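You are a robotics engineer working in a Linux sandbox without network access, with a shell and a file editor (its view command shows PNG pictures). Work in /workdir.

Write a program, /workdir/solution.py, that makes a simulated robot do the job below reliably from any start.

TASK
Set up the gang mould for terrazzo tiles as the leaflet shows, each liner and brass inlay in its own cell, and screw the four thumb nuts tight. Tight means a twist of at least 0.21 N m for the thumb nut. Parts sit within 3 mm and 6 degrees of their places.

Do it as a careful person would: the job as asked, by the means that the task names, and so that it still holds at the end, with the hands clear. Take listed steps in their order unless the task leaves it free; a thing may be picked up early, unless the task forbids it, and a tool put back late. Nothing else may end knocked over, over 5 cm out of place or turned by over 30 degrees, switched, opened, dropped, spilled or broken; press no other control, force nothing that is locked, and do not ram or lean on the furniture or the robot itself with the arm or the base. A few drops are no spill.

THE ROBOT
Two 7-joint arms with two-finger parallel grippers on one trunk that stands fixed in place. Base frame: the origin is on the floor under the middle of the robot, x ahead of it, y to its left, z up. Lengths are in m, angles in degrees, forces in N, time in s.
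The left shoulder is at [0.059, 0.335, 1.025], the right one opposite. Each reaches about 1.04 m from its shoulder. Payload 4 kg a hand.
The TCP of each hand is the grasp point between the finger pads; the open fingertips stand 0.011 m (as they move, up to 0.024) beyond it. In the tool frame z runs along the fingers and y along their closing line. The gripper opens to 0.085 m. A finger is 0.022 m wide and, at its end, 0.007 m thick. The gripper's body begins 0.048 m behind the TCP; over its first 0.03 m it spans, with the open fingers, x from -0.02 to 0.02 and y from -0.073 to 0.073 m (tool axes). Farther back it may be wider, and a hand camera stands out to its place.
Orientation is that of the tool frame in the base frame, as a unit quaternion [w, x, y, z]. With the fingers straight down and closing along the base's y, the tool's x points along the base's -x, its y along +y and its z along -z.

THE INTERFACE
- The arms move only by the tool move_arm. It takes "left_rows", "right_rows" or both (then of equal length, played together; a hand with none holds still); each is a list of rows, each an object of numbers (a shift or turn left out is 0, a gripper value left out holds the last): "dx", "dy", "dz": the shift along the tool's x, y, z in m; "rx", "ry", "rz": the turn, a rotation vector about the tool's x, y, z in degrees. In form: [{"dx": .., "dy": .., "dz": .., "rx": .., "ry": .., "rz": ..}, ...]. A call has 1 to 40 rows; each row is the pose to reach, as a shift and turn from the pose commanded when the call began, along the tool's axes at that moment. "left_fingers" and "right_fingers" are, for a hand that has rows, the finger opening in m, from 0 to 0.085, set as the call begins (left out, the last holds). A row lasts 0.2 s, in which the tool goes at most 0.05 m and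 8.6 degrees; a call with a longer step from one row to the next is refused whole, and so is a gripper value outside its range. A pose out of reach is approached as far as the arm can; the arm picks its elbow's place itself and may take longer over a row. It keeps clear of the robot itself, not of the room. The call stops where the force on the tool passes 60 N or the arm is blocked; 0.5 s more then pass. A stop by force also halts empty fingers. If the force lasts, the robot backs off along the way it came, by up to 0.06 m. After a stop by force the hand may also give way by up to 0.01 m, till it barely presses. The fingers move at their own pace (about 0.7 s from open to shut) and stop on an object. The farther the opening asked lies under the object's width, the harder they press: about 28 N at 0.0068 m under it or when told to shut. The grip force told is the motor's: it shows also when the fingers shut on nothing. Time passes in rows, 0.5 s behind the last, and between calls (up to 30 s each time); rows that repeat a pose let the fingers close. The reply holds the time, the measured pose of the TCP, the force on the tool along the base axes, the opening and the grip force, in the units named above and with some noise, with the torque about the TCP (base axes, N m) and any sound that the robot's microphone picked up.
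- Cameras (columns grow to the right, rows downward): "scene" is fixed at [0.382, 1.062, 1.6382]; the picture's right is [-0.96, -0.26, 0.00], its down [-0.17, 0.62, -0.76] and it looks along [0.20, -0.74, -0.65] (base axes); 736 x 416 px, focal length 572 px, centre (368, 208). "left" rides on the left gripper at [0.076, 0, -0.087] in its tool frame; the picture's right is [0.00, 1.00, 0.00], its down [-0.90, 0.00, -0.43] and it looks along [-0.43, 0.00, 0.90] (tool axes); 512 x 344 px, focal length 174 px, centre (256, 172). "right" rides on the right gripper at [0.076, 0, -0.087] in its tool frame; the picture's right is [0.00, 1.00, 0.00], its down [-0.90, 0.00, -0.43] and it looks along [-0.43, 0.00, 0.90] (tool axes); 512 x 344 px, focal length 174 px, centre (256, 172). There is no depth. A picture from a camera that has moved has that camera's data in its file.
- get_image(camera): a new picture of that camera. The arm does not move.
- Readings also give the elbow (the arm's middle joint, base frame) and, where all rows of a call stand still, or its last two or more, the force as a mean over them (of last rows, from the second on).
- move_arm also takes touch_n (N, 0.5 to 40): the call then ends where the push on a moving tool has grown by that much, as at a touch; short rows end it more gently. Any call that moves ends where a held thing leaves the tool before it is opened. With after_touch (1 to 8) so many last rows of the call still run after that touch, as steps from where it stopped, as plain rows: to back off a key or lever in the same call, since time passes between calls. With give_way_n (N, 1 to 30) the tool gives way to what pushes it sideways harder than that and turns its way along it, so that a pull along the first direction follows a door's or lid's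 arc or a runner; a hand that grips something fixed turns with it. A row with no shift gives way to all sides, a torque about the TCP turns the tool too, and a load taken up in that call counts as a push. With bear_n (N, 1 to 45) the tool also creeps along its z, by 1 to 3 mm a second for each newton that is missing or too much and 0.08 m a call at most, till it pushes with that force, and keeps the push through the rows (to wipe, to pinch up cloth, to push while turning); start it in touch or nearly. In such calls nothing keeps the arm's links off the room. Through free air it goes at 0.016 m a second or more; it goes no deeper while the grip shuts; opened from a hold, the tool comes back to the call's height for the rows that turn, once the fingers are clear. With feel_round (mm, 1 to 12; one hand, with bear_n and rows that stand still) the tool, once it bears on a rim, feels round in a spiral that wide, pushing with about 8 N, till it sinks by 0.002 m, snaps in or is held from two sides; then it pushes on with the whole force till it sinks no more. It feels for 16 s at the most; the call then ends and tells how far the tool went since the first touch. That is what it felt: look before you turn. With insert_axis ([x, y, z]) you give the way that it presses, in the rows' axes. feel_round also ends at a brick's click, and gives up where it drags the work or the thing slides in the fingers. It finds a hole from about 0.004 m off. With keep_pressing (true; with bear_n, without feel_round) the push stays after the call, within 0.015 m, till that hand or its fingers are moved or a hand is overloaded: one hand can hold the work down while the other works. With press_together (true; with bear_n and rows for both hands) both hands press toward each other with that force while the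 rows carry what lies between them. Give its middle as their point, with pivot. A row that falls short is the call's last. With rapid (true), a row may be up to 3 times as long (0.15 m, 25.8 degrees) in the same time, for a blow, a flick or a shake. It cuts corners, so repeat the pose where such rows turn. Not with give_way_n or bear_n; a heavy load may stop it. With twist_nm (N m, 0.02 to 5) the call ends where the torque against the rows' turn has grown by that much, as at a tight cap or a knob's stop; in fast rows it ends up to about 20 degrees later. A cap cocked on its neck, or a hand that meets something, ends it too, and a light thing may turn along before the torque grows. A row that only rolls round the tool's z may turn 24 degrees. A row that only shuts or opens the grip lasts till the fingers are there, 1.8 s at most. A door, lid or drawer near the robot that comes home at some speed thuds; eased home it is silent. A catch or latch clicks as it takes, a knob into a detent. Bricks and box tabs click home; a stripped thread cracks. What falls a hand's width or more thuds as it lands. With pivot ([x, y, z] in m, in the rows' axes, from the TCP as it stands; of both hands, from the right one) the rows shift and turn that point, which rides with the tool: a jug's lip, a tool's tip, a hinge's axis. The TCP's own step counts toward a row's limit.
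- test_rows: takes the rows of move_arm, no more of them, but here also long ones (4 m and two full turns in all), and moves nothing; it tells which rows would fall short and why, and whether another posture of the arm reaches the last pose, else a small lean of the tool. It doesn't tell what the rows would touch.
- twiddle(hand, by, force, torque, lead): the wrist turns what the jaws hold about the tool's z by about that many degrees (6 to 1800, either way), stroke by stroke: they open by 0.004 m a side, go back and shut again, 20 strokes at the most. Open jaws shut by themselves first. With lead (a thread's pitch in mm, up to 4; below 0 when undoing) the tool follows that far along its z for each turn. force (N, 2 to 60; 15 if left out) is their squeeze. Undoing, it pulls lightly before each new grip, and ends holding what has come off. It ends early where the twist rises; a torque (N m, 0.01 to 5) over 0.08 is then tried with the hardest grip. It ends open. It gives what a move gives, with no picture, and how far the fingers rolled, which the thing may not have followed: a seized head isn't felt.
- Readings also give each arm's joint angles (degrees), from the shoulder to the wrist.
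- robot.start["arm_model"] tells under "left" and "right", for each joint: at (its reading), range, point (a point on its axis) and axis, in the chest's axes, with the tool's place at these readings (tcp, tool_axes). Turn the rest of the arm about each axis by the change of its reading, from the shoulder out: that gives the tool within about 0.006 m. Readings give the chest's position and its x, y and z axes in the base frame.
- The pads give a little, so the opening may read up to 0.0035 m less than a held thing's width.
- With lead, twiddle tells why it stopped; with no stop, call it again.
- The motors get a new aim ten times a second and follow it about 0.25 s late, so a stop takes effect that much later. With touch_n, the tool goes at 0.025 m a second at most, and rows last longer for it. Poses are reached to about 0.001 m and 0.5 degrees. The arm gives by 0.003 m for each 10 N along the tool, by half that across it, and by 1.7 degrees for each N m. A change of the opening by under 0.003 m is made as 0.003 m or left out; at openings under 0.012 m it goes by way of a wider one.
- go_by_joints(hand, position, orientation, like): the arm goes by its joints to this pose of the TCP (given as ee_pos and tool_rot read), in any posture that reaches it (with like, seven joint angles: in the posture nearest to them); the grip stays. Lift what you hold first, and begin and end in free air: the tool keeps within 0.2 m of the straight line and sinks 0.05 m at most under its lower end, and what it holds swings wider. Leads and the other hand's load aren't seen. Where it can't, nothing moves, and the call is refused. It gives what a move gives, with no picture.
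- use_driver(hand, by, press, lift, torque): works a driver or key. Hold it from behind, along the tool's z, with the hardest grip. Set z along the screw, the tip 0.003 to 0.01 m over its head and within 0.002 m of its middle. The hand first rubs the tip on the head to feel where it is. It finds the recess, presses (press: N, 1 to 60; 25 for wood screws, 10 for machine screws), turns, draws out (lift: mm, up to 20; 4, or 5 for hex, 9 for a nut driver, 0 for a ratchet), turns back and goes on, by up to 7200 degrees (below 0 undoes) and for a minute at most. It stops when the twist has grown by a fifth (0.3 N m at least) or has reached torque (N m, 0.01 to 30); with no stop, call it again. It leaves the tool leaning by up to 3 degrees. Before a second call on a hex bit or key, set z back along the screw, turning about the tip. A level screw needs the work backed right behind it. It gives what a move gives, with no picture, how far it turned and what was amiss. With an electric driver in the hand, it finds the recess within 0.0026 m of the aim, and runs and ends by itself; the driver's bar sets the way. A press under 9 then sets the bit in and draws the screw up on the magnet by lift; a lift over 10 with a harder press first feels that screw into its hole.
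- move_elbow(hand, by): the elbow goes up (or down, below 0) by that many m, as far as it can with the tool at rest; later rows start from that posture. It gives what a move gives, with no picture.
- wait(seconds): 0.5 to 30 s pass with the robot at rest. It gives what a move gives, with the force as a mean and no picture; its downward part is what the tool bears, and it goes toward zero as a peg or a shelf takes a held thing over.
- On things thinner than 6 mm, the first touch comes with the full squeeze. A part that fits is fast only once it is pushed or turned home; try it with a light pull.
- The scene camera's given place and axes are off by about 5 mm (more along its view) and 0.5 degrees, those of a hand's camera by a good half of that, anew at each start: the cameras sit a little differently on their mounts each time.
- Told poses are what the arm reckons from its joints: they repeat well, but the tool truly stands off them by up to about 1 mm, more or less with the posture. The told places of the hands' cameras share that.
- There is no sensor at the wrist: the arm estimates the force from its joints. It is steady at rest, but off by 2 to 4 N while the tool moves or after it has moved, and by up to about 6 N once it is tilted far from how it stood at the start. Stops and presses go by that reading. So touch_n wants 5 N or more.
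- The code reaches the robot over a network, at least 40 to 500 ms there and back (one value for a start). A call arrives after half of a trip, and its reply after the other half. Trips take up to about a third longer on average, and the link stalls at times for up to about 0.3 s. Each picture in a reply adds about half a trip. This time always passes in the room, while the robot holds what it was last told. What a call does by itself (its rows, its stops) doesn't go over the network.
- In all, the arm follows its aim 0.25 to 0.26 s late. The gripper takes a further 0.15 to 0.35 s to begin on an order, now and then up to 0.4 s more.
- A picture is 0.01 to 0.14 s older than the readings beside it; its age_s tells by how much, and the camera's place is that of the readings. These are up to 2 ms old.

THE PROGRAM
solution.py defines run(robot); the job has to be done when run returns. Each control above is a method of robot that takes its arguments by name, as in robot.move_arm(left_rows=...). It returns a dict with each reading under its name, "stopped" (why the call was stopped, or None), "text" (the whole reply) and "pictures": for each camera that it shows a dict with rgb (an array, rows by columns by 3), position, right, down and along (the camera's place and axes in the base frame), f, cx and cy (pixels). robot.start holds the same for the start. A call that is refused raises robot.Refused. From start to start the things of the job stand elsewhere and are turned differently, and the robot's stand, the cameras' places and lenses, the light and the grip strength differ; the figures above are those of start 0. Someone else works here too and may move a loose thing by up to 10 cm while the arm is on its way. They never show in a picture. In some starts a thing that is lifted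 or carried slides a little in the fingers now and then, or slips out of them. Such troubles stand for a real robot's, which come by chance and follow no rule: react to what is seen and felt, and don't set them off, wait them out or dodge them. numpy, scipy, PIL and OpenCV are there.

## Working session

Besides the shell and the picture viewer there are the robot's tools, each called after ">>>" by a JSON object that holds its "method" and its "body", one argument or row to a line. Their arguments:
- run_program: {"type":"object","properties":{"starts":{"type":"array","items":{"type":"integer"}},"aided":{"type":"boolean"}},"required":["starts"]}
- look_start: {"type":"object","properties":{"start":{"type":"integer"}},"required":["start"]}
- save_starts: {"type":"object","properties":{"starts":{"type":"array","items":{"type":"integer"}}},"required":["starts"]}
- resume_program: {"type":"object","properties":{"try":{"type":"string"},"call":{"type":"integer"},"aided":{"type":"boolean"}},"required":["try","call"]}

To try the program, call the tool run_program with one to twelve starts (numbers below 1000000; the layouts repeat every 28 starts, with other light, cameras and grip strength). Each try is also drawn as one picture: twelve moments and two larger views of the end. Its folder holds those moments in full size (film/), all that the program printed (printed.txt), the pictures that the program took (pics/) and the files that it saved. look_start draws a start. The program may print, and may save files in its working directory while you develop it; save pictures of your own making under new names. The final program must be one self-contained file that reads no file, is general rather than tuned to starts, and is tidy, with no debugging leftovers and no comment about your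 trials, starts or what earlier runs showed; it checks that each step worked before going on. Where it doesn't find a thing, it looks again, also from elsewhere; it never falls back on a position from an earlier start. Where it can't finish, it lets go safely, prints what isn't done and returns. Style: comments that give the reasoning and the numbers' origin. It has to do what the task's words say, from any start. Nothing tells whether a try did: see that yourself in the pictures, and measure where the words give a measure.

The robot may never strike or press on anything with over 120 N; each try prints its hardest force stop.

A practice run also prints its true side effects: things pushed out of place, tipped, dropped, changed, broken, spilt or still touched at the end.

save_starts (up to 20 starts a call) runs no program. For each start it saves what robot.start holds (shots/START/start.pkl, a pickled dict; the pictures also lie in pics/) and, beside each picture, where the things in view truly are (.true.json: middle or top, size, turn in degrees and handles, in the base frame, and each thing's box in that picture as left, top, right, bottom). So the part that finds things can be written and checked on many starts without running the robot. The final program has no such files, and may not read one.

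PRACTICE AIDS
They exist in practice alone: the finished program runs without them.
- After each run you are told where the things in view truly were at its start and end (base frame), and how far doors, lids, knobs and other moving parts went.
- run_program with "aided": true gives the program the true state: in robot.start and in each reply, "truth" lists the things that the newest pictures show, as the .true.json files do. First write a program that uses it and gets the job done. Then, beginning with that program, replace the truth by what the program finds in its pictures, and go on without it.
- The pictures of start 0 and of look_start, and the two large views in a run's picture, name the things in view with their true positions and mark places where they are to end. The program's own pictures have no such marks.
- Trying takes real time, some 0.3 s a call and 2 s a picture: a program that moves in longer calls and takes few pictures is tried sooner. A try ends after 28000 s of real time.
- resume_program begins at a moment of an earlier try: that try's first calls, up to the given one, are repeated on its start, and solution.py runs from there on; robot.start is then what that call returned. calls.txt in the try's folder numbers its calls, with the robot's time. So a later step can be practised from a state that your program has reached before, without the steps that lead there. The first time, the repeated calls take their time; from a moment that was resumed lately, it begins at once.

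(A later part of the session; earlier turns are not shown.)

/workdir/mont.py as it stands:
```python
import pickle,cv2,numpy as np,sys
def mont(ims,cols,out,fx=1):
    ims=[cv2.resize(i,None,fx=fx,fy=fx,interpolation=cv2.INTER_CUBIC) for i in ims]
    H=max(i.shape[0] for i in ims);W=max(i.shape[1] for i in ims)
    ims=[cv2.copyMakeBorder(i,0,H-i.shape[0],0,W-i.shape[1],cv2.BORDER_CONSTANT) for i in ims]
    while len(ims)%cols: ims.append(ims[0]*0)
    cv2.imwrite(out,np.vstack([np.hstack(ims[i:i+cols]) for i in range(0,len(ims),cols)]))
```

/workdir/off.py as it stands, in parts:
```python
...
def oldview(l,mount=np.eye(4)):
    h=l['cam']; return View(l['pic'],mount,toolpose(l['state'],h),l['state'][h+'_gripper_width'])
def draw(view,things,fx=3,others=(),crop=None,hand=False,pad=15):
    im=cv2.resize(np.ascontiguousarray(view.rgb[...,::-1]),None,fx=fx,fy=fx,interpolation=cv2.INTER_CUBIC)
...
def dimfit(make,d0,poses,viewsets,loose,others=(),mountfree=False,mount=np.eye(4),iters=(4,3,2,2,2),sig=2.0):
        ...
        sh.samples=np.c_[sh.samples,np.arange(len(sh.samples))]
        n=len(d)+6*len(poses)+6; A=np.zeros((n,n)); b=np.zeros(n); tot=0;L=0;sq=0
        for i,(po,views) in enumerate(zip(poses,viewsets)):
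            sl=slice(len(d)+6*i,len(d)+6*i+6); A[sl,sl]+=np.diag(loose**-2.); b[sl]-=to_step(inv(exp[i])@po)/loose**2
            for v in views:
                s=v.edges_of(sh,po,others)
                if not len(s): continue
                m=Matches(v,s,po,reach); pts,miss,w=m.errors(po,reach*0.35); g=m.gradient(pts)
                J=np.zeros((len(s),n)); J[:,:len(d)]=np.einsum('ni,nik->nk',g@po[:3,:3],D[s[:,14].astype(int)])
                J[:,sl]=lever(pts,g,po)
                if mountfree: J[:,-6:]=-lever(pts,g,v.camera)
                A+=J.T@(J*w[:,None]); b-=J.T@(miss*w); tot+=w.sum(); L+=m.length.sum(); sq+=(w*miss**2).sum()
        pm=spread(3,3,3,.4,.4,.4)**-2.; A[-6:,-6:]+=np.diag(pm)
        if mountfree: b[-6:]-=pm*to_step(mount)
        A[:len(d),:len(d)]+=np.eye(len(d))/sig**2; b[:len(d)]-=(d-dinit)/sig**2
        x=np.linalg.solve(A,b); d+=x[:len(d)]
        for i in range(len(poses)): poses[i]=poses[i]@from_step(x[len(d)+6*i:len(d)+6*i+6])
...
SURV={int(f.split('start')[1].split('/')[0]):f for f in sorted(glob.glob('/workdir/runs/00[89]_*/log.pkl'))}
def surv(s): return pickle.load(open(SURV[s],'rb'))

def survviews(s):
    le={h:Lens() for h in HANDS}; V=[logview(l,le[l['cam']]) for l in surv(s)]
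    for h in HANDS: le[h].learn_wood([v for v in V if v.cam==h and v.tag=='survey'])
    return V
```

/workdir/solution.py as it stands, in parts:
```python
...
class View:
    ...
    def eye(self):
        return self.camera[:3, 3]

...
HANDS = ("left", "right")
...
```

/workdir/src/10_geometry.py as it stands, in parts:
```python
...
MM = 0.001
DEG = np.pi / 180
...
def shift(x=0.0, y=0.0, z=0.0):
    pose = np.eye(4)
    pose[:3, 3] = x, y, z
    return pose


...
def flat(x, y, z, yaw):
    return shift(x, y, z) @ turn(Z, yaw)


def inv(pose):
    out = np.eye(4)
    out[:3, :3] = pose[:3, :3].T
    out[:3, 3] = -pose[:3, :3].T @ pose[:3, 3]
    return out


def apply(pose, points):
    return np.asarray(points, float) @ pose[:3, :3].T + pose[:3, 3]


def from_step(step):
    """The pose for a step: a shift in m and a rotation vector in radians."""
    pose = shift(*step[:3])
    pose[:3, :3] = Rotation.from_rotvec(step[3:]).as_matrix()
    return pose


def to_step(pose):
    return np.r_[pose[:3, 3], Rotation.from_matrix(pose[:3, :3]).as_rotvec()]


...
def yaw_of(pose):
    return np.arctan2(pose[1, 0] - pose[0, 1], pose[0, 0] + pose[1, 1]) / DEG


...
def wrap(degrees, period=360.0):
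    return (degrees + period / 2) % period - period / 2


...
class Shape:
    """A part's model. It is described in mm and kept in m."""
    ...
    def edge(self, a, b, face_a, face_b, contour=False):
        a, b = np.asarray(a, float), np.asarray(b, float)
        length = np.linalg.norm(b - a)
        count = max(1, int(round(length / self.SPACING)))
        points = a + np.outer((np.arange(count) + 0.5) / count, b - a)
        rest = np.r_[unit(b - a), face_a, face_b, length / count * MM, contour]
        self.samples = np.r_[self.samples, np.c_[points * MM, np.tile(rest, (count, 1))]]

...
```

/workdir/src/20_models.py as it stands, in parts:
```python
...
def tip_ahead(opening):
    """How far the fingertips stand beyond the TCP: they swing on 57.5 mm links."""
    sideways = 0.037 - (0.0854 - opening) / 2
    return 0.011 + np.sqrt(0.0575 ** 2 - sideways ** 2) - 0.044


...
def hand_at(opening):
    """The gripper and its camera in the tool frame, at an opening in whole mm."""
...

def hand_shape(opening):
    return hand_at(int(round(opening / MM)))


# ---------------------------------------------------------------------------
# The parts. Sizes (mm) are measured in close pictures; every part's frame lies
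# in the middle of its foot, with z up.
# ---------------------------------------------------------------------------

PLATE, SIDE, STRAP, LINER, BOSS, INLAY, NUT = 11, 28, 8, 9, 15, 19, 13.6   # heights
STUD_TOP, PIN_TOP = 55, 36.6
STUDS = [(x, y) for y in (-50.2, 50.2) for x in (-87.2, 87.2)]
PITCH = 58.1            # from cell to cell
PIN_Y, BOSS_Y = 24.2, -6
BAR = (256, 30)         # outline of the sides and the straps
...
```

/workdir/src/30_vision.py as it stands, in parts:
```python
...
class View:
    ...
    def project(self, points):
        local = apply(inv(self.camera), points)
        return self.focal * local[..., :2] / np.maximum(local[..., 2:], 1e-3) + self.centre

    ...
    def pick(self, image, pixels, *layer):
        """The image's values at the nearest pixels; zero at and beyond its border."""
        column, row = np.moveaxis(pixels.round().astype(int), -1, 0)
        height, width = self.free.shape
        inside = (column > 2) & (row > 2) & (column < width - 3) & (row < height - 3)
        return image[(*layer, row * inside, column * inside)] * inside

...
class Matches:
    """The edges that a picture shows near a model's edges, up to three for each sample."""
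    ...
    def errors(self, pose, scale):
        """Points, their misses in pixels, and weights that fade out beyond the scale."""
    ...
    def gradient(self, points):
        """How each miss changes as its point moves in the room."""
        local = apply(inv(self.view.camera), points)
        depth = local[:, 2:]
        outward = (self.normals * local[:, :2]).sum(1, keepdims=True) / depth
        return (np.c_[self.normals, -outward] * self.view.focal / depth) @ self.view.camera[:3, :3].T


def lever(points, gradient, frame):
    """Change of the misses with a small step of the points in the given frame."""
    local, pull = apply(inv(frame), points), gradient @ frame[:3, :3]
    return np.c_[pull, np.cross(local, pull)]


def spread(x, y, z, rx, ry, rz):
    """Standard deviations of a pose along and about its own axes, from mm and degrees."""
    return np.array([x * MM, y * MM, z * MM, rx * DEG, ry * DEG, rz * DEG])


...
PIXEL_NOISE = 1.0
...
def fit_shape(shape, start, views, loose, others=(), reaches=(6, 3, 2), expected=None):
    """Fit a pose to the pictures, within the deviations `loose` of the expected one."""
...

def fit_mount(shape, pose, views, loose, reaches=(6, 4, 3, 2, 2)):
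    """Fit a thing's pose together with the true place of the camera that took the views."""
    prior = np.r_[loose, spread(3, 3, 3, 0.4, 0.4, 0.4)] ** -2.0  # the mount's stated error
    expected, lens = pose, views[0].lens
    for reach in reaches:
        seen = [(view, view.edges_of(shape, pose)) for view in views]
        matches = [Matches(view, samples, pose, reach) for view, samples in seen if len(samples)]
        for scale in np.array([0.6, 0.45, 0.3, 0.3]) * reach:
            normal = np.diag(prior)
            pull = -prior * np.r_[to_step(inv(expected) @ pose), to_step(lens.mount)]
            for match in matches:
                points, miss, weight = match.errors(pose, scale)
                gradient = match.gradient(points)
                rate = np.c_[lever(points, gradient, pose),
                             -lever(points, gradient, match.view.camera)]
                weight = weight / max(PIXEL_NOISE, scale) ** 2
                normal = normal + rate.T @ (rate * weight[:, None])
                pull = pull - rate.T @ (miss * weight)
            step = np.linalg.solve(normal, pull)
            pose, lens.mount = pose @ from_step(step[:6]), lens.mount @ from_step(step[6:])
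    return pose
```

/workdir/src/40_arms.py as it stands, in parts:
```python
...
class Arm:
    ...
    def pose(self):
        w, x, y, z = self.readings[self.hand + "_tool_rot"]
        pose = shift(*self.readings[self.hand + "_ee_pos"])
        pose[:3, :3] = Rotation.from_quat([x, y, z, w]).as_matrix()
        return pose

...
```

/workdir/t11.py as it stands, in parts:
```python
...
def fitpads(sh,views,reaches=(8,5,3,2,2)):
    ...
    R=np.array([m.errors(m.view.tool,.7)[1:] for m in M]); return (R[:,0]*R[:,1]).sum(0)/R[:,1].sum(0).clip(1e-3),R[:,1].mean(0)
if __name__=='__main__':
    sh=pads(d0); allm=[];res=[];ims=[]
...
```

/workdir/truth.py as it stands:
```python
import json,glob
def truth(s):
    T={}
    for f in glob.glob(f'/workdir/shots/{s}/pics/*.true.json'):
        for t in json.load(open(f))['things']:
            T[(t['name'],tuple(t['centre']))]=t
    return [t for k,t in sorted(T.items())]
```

View /workdir/v/a.png

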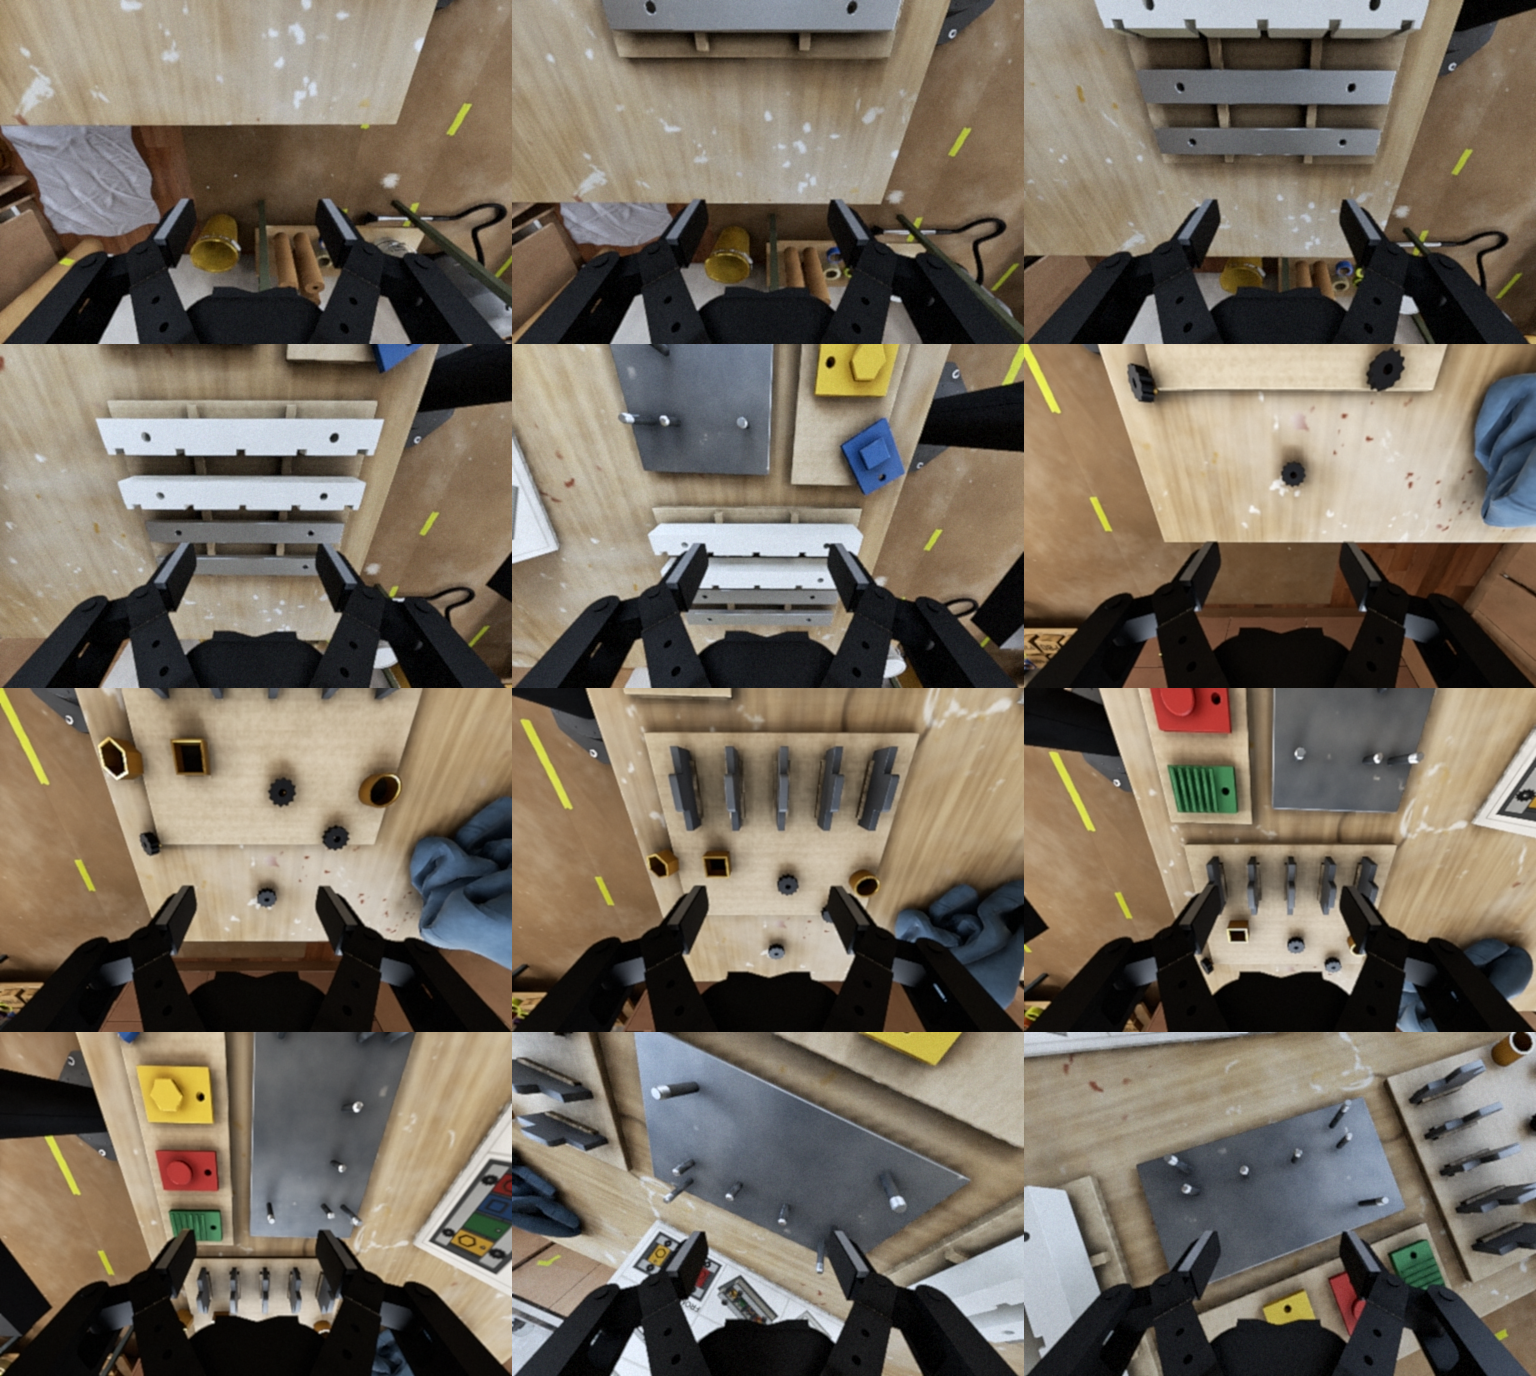

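```bash
cd /workdir; python3 -c "
from off import *
ims=[]
for s,i in ((3,1),(13,2),(7,9),(22,10)):
    l=surv(s)[i]; rgb=l['pic']['rgb']
    im=cv2.resize(((rgb[190:275,150:210,::-1]/255.)**.5*255).astype(np.uint8),None,fx=7,fy=7,interpolation=cv2.INTER_CUBIC)
    ims.append(im)
mont(ims,4,'v/a.png')
"
```

```text
(no output)
```

View /workdir/v/a.png

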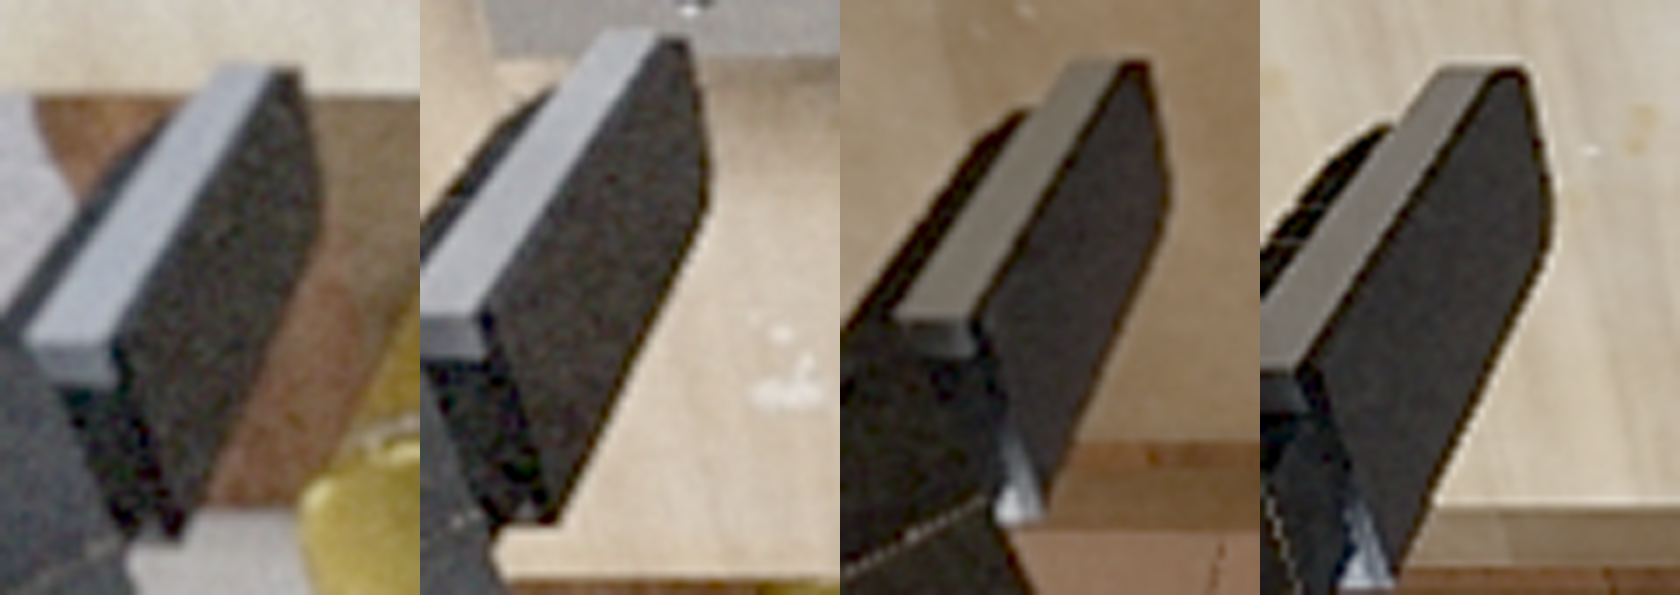

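```bash
cd /workdir; cat > t12.py <<'E'
from off import *
from t11 import fitpads
def pads(d,opening=85.1):
    s=Shape(); T=tip_ahead(opening*MM)/MM; tip=T+d['tip']; h=opening/2+d['in']; o=opening/2+d['out']; n=d['near']; f=d['far']; m=opening/2+d['mid']; low=T+d['low']
    for k in (-1,1):
        s.edge((n,k*(opening/2+2),tip),(n,k*(opening/2+6.5),tip),X,Z)
        s.edge((8,k*(h+d['h2']),T+d['t2']),(-8,k*(h+d['h2']),T+d['t2']),-k*Y,Z)
        s.edge((f,k*h,T-5),(f,k*h,T-34),-k*Y,-X)
        s.edge((n,k*o,T-3),(n,k*o,T-36),X,k*Y)
        s.edge((n,k*m,T-4),(n,k*m,T-35),X,-k*Y)
        s.edge((n,k*(opening/2+2),low),(n,k*(opening/2+6.5),low),X,-Z)
    return s
if __name__=='__main__':
    d=dict(tip=-2.0,out=7.2,near=11,far=-11.4,mid=1.6,t2=-1.5,low=-39,h2=0,**{'in':0.5}); names=['tip','out','far','mid','in','low','t2']
    C=[]
    for s in sorted(SURV):
        V=survviews(s)
        for h in HANDS:
            vs=[v for v in V if v.cam==h][::2]; C.append(vs); vs[0].lens.mount=np.eye(4)
    from t11 import pads as p0,d0
    for vs in C: fitpads(p0(dict(d0,tip=-2.5)),vs)
    for it in range(9):
        sh=pads(d)
        D=[]
        for k in names:
            dd=dict(d); dd[k]+=1e-4; D.append((pads(dd).samples[:,:3]-sh.samples[:,:3])/1e-4)
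        D=np.stack(D,-1); n=len(names); N=n+6*len(C); A=np.zeros((N,N)); b=np.zeros(N); A[:n,:n]=np.eye(n)/9; R=[]
        for i,vs in enumerate(C):
            sl=slice(n+6*i,n+6*i+6); pr=spread(1.6,1.6,2.9,.2,.2,.2)**-2.; A[sl,sl]+=np.diag(pr); b[sl]-=pr*to_step(vs[0].lens.mount)
            for v in vs:
                m=Matches(v,sh.samples,v.tool,4 if it<4 else 2); p,miss,w=m.errors(v.tool,2 if it<3 else 1 if it<5 else .6); g=m.gradient(p); J=np.zeros((len(p),N))
                J[:,:n]=np.einsum('ni,nik->nk',g@v.tool[:3,:3],D); J[:,sl]=-lever(p,g,v.camera); A+=J.T@(J*w[:,None]); b-=J.T@(miss*w); R.append((miss,w))
        x=np.linalg.solve(A,b)
        for k,dx in zip(names,x): d[k]+=dx
        for i,vs in enumerate(C): vs[0].lens.mount=vs[0].lens.mount@from_step(x[n+6*i:n+6*i+6])
        if it%2==0: print({k:round(float(v),2) for k,v in d.items()},np.sqrt(np.diag(np.linalg.inv(A)))[:n].round(2))
    M=np.array([to_step(vs[0].lens.mount) for vs in C])*[1e3,1e3,1e3,1/DEG,1/DEG,1/DEG]; print(M.mean(0).round(2),M.std(0).round(2)); print(M[:8].round(2))
    R=np.array(R); k=len(sh.samples)//2; print(((R[:,0]*R[:,1]).sum(0)/R[:,1].sum(0)).round(1)[:k]); print(R[:,1].mean(0).round(1)[:k])
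    pickle.dump(d,open('pad.pkl','wb'))
    ims=[]
    for v in [C[6][1],C[12][1],C[9][1],C[17][1]]:
        im=cv2.resize(((v.rgb[...,::-1]/255.)**.5*255).astype(np.uint8),None,fx=7,fy=7,interpolation=cv2.INTER_CUBIC)
        for u in (v.project(apply(v.tool,sh.samples[:,:3]))+.5)*7-.5: cv2.circle(im,(int(u[0]),int(u[1])),2,(255,0,255),-1)
        ims.append(im[190*7:275*7,145*7:205*7])
    mont(ims,4,'v/a.png',fx=.9)
E
python3 t12.py
```

```text
{'tip': -0.72, 'out': 7.13, 'near': 11.0, 'far': -11.05, 'mid': 1.72, 't2': -0.1, 'low': -37.82, 'h2': 0.0, 'in': 0.48} [0.59 0.3  0.47 0.26 0.34 0.49 0.76]
{'tip': -2.75, 'out': 7.22, 'near': 11.0, 'far': -11.16, 'mid': 1.84, 't2': 0.45, 'low': -37.45, 'h2': 0.0, 'in': 0.62} [0.58 0.29 0.45 0.26 0.33 0.49 0.75]
{'tip': -3.04, 'out': 7.2, 'near': 11.0, 'far': -11.29, 'mid': 1.82, 't2': 0.57, 'low': -37.48, 'h2': 0.0, 'in': 0.69} [0.57 0.29 0.45 0.26 0.33 0.49 0.75]
{'tip': -3.11, 'out': 7.19, 'near': 11.0, 'far': -11.31, 'mid': 1.81, 't2': 0.56, 'low': -37.51, 'h2': 0.0, 'in': 0.69} [0.57 0.29 0.46 0.26 0.33 0.49 0.75]
{'tip': -3.12, 'out': 7.19, 'near': 11.0, 'far': -11.31, 'mid': 1.81, 't2': 0.56, 'low': -37.51, 'h2': 0.0, 'in': 0.69} [0.57 0.29 0.46 0.26 0.33 0.49 0.75]
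[-0.17  0.1   0.16  0.11 -0.02 -0.01] [1.53 1.44 3.01 0.11 0.12 0.13]
[[-1.01 -2.71  3.1   0.18  0.04  0.1 ]
 [-0.52  2.01  1.67  0.15 -0.12  0.11]
 [-1.66  1.19 -1.15  0.02 -0.07 -0.05]
 [ 0.88  0.3  -1.5   0.08  0.06  0.05]
 [ 1.79 -0.05  2.73 -0.08  0.03 -0.04]
 [-0.57 -0.39  0.14  0.09 -0.01  0.16]
 [ 0.62  0.06 -1.81  0.11 -0.21 -0.09]
 [-0.59  1.52 -2.19  0.36  0.17 -0.16]]
[ 0.   0.   0.   0.1 -0.  -0.  -0.  -0.  -0.1 -0.  -0.  -0.  -0.   0.
  0.   0.   0.   0.   0.   0.   0.   0.   0.  -0.   0.  -0.  -0.  -0.
 -0.  -0.  -0.  -0.1 -0.  -0.3 -0.2 -0.2 -0.2 -0.2 -0.1 -0.2 -0.1  0.
  0.1  0.1  0.1  0.1  0.1  0.1  0.1  0.1  0.1  0.   0.   0.  -0.  -0.
  0.   0.   0.   0.   0.   0.  -0.   0.   0.   0.   0.   0.   0.   0.
  0.  -0.   0.   0.   0.  -0.   0.   0.  -0. ]
[1.  1.5 1.4 1.3 1.4 1.4 1.4 1.4 1.4 1.3 1.3 1.3 1.3 1.3 1.3 1.3 1.4 1.5
 1.5 1.6 1.6 1.7 1.7 1.7 1.8 1.8 1.8 1.9 1.9 1.9 2.1 2.1 2.3 0.9 1.1 1.1
 1.1 1.2 0.7 1.  1.5 1.7 1.7 1.7 1.8 1.8 1.9 1.9 2.  2.1 2.1 2.2 2.3 2.3
 2.4 1.1 1.3 1.3 1.4 1.4 1.5 1.5 1.5 1.6 1.6 1.6 1.7 1.7 1.8 1.8 1.9 1.9
 2.  2.1 2.1 2.2 2.4 2.4 2.4]
```

View /workdir/v/a.png

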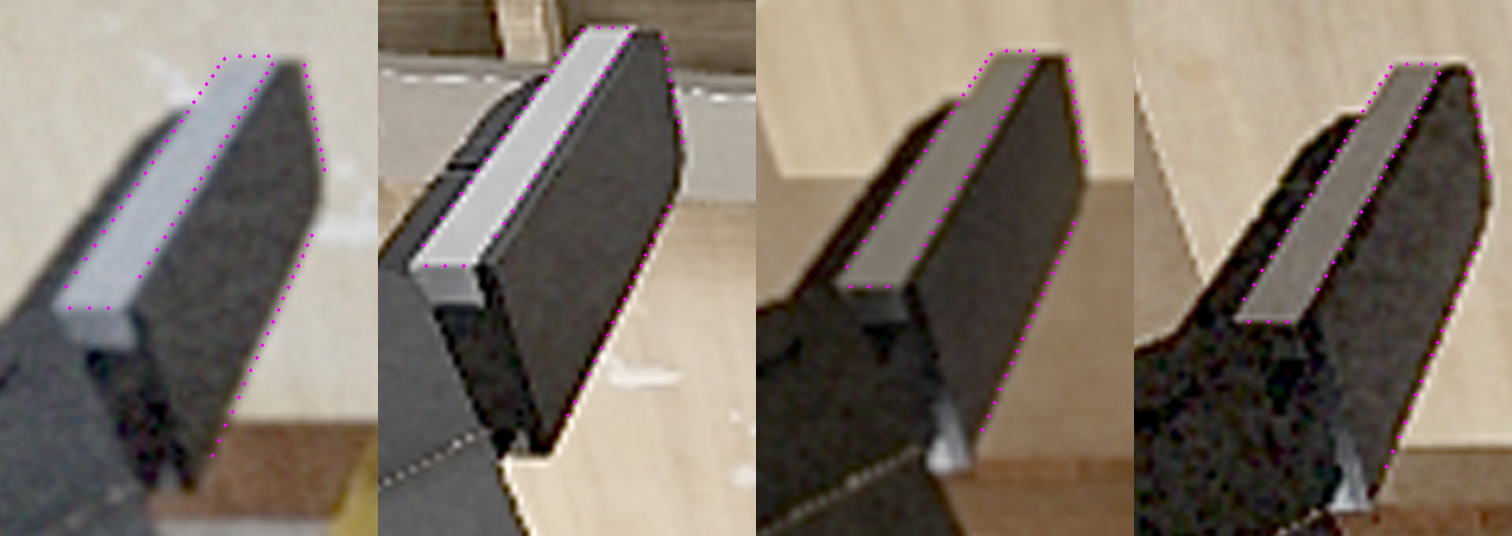

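```bash
cd /workdir; python3 - <<'E'
import re
s=open('src/20_models.py').read()
s=s.replace('''def hand_shape(opening):
    return hand_at(int(round(opening / MM)))
''','''def hand_shape(opening):
    return hand_at(int(round(opening / MM)))


def pad_edges(opening):
    """The edges of the two pads that the hand's camera sees, as measured in its pictures."""
    pads, tip, half = Shape(), tip_ahead(opening) / MM, opening / 2 / MM
    for s in (-1, 1):
        for a, b in (((11, 2, -3.1), (11, 6.5, -3.1)), ((11, 2, -37.5), (11, 6.5, -37.5)),
                     ((11, 7.2, -3), (11, 7.2, -36)), ((11, 1.8, -4), (11, 1.8, -35)),
                     ((8, 0.7, 0.55), (-8, 0.7, 0.55)), ((-11.3, 0.7, -5), (-11.3, 0.7, -34))):
            pads.edge(*[(x, s * (half + y), tip + z) for x, y, z in (a, b)], X, X)
    return pads.samples
''')
open('src/20_models.py','w').write(s)
s=open('src/30_vision.py').read()
i=s.index('def fit_mount')
s=s[:i]+'''def fit_mount(views):
    """Find the camera's true place on its mount from where it sees the open finger pads."""
    lens, prior = views[0].lens, spread(1.6, 1.6, 3, 0.2, 0.2, 0.2) ** -2.0   # its usual error
    for reach in (8, 5, 3, 2, 2):
        matches = [Matches(view, pad_edges(view.opening), view.tool, reach) for view in views]
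        for scale in np.array([0.6, 0.45, 0.3, 0.3]) * reach:
            normal, pull = np.diag(prior), -prior * to_step(lens.mount)
            for match in matches:
                points, miss, weight = match.errors(match.view.tool, scale)
                rate = -lever(points, match.gradient(points), match.view.camera)
                weight = weight / max(PIXEL_NOISE, scale) ** 2
                normal = normal + rate.T @ (rate * weight[:, None])
                pull = pull - rate.T @ (miss * weight)
            lens.mount = lens.mount @ from_step(np.linalg.solve(normal, pull))
'''
open('src/30_vision.py','w').write(s)
s=open('off.py').read()
s=s.replace("    return V\n","    for h in HANDS: fit_mount([v for v in V if v.cam==h and v.tag=='survey'])\n    return V\n")
open('off.py','w').write(s)
E
cat > t13.py <<'E'
from off import *
from truth import truth
KN={'gang mould base':BASE,'slotted side':SIDES,'clamp strap':STRAPS,'divider':DIVIDERS,**{k.name:k for k in LINERS.values()},**{k.name:k for k in INLAYS.values()}}
E={}
for s in [0,1,2,3,7,11,13,14,19,22]:
    V=survviews(s); T=truth(s)
    things=[]
    for t in T:
        k=KN.get(t['name'])
        if k is None or t['tilt']: continue
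        things.append((k,flat(*t['centre'],t['yaw'])@shift(*-k.middle),t))
    for k,p,t in things:
        oth=[(a.shape,q) for a,q,_ in things if q is not p and np.linalg.norm(q[:3,3]-p[:3,3])<.15]
        for h in HANDS:
            vs=[v for v in V if v.cam==h and v.tag=='survey' and np.linalg.norm(v.eye[:2]-p[:2,3])<0.16]
            if len(vs)<2: continue
            f=fit_shape(k.shape,p,vs,spread(3,3,3,.05,.05,3),oth,(3,2,1.5))
            if f.support>.3 and f.length>150: E.setdefault((k.name,h),[]).append(np.r_[(f.pose[:3,3]-p[:3,3])*1e3,wrap(yaw_of(f.pose)-yaw_of(p)),f.pose[2,3]*1e3,s])
for k in sorted(E):
    A=np.array(E[k]); print(k,len(A),A[:,:5].mean(0).round(2),A[:,:5].std(0).round(2))
for h in HANDS:
    A=np.vstack([E[k] for k in E if k[1]==h])
    for s in sorted(set(A[:,5])): B=A[A[:,5]==s]; print(h[0],int(s),np.median(B[:,:4],0).round(2),end=' ; ')
    print()
E
python3 t13.py
```

```text
('base', 'left') 5 [-1.4000e-01 -6.2000e-01  8.5000e-01 -9.0000e-02  7.4035e+02] [0.86 0.49 1.53 0.17 1.53]
('base', 'right') 3 [-5.0000e-02  4.2000e-01  1.0900e+00  1.6000e-01  7.4059e+02] [1.17 1.32 1.18 0.24 1.18]
('blue liner', 'left') 8 [-2.5000e-01 -1.0400e+00  2.9000e-01 -7.0000e-02  7.4879e+02] [0.72 0.67 0.42 0.29 0.42]
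('divider', 'right') 48 [ 2.3000e-01  5.3000e-01 -1.0600e+00 -9.0000e-02  7.4844e+02] [0.65 1.22 1.18 0.53 1.18]
('green liner', 'right') 9 [-5.4000e-01  5.6000e-01 -1.4800e+00 -8.0000e-02  7.4752e+02] [0.9  1.11 0.92 0.36 0.92]
('hexagon inlay', 'right') 4 [ 2.0000e-01  1.3000e-01 -1.0400e+00 -4.9000e-01  7.4746e+02] [0.66 0.82 1.57 0.07 1.57]
('red liner', 'right') 5 [ 5.0000e-02  8.3000e-01 -1.0800e+00 -1.2000e-01  7.4742e+02] [0.91 1.14 0.69 0.14 0.69]
('round inlay', 'right') 6 [ 2.4000e-01  4.6000e-01 -8.3000e-01  2.2000e-01  7.4767e+02] [0.61 0.47 1.3  0.3  1.3 ]
('slotted side', 'left') 19 [-2.4000e-01 -8.5000e-01  3.9000e-01 -3.0000e-02  7.5739e+02] [0.83 0.72 0.28 0.27 0.28]
('square inlay', 'right') 6 [ 1.6000e-01  1.5000e-01 -9.5000e-01 -3.0000e-02  7.4755e+02] [0.65 0.78 1.85 0.84 1.85]
('strap', 'left') 20 [-4.6000e-01 -1.0300e+00  2.6000e-01  0.0000e+00  7.5726e+02] [0.69 0.88 0.77 0.27 0.77]
l 0 [-0.8  -1.12  0.42 -0.26] ; l 1 [ 0.59 -0.79 -0.   -0.01] ; l 2 [ 0.77 -1.27  0.49  0.07] ; l 3 [-0.56 -0.56 -0.05 -0.05] ; l 7 [-0.4  -0.81  0.4   0.03] ; l 11 [-0.24 -0.93  0.64  0.02] ; l 13 [-2.09 -2.6   0.62  0.47] ; l 14 [-0.25  0.03  0.77 -0.45] ; l 19 [-0.37  0.49 -0.16  0.38] ; l 22 [-0.34 -1.25  0.34 -0.18] ; 
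r 0 [-0.48  1.08 -0.83  0.01] ; r 1 [-0.27  0.78 -1.36 -0.07] ; r 2 [ 0.32  1.27 -0.48 -0.19] ; r 3 [-0.69  2.17 -0.78  0.07] ; r 7 [ 1.2  -0.68  0.11 -0.42] ; r 11 [ 0.73  0.92 -1.03  0.09] ; r 13 [ 1.16 -0.99 -1.11 -0.08] ; r 14 [-0.54 -0.21 -2.74 -0.15] ; r 19 [ 0.09 -0.4  -1.21 -0.13] ; r 22 [ 0.24  1.31 -0.95  0.09] ; 
```

```bash
cd /workdir; cat > t14.py <<'E'
from off import *
ims=[]
for s in map(int,sys.argv[1:]):
    V=[v for v in survviews(s) if v.tag=='survey']
    xs=np.arange(0.47,0.97,0.001)[::-1]; ys=np.arange(-0.62,0.68,0.001)[::-1]
    P=np.stack([*np.meshgrid(xs,ys,indexing='ij'),np.full((len(xs),len(ys)),BOARD)],-1)
    acc=0;tot=1e-9
    for v in V:
        px=v.project(P); w=v.pick(v.free,px)/((P-v.eye)**2).sum(-1)**8*1e-10
        acc=acc+cv2.remap(v.rgb,px.astype(np.float32),None,cv2.INTER_LINEAR)*w[...,None]; tot=tot+w
    im=(acc/tot[...,None]).astype(np.uint8)[...,::-1].copy()
    for x in (0.5,0.6,0.7,0.8,0.9): cv2.putText(im,str(x),(0,int((0.969-x)*1000)),0,.4,(0,0,255)); cv2.line(im,(25,int((0.969-x)*1000)),(40,int((0.969-x)*1000)),(0,0,255))
    for y in np.arange(-.6,.65,.1): u=int((0.679-y)*1000); cv2.putText(im,'%.1f'%y,(u,12),0,.4,(0,0,255)); cv2.line(im,(u,0),(u,20),(0,0,255))
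    ims.append(im)
mont(ims,1,'v/a.png')
E
python3 t14.py 0 7 13
```

```text
(no output)
```

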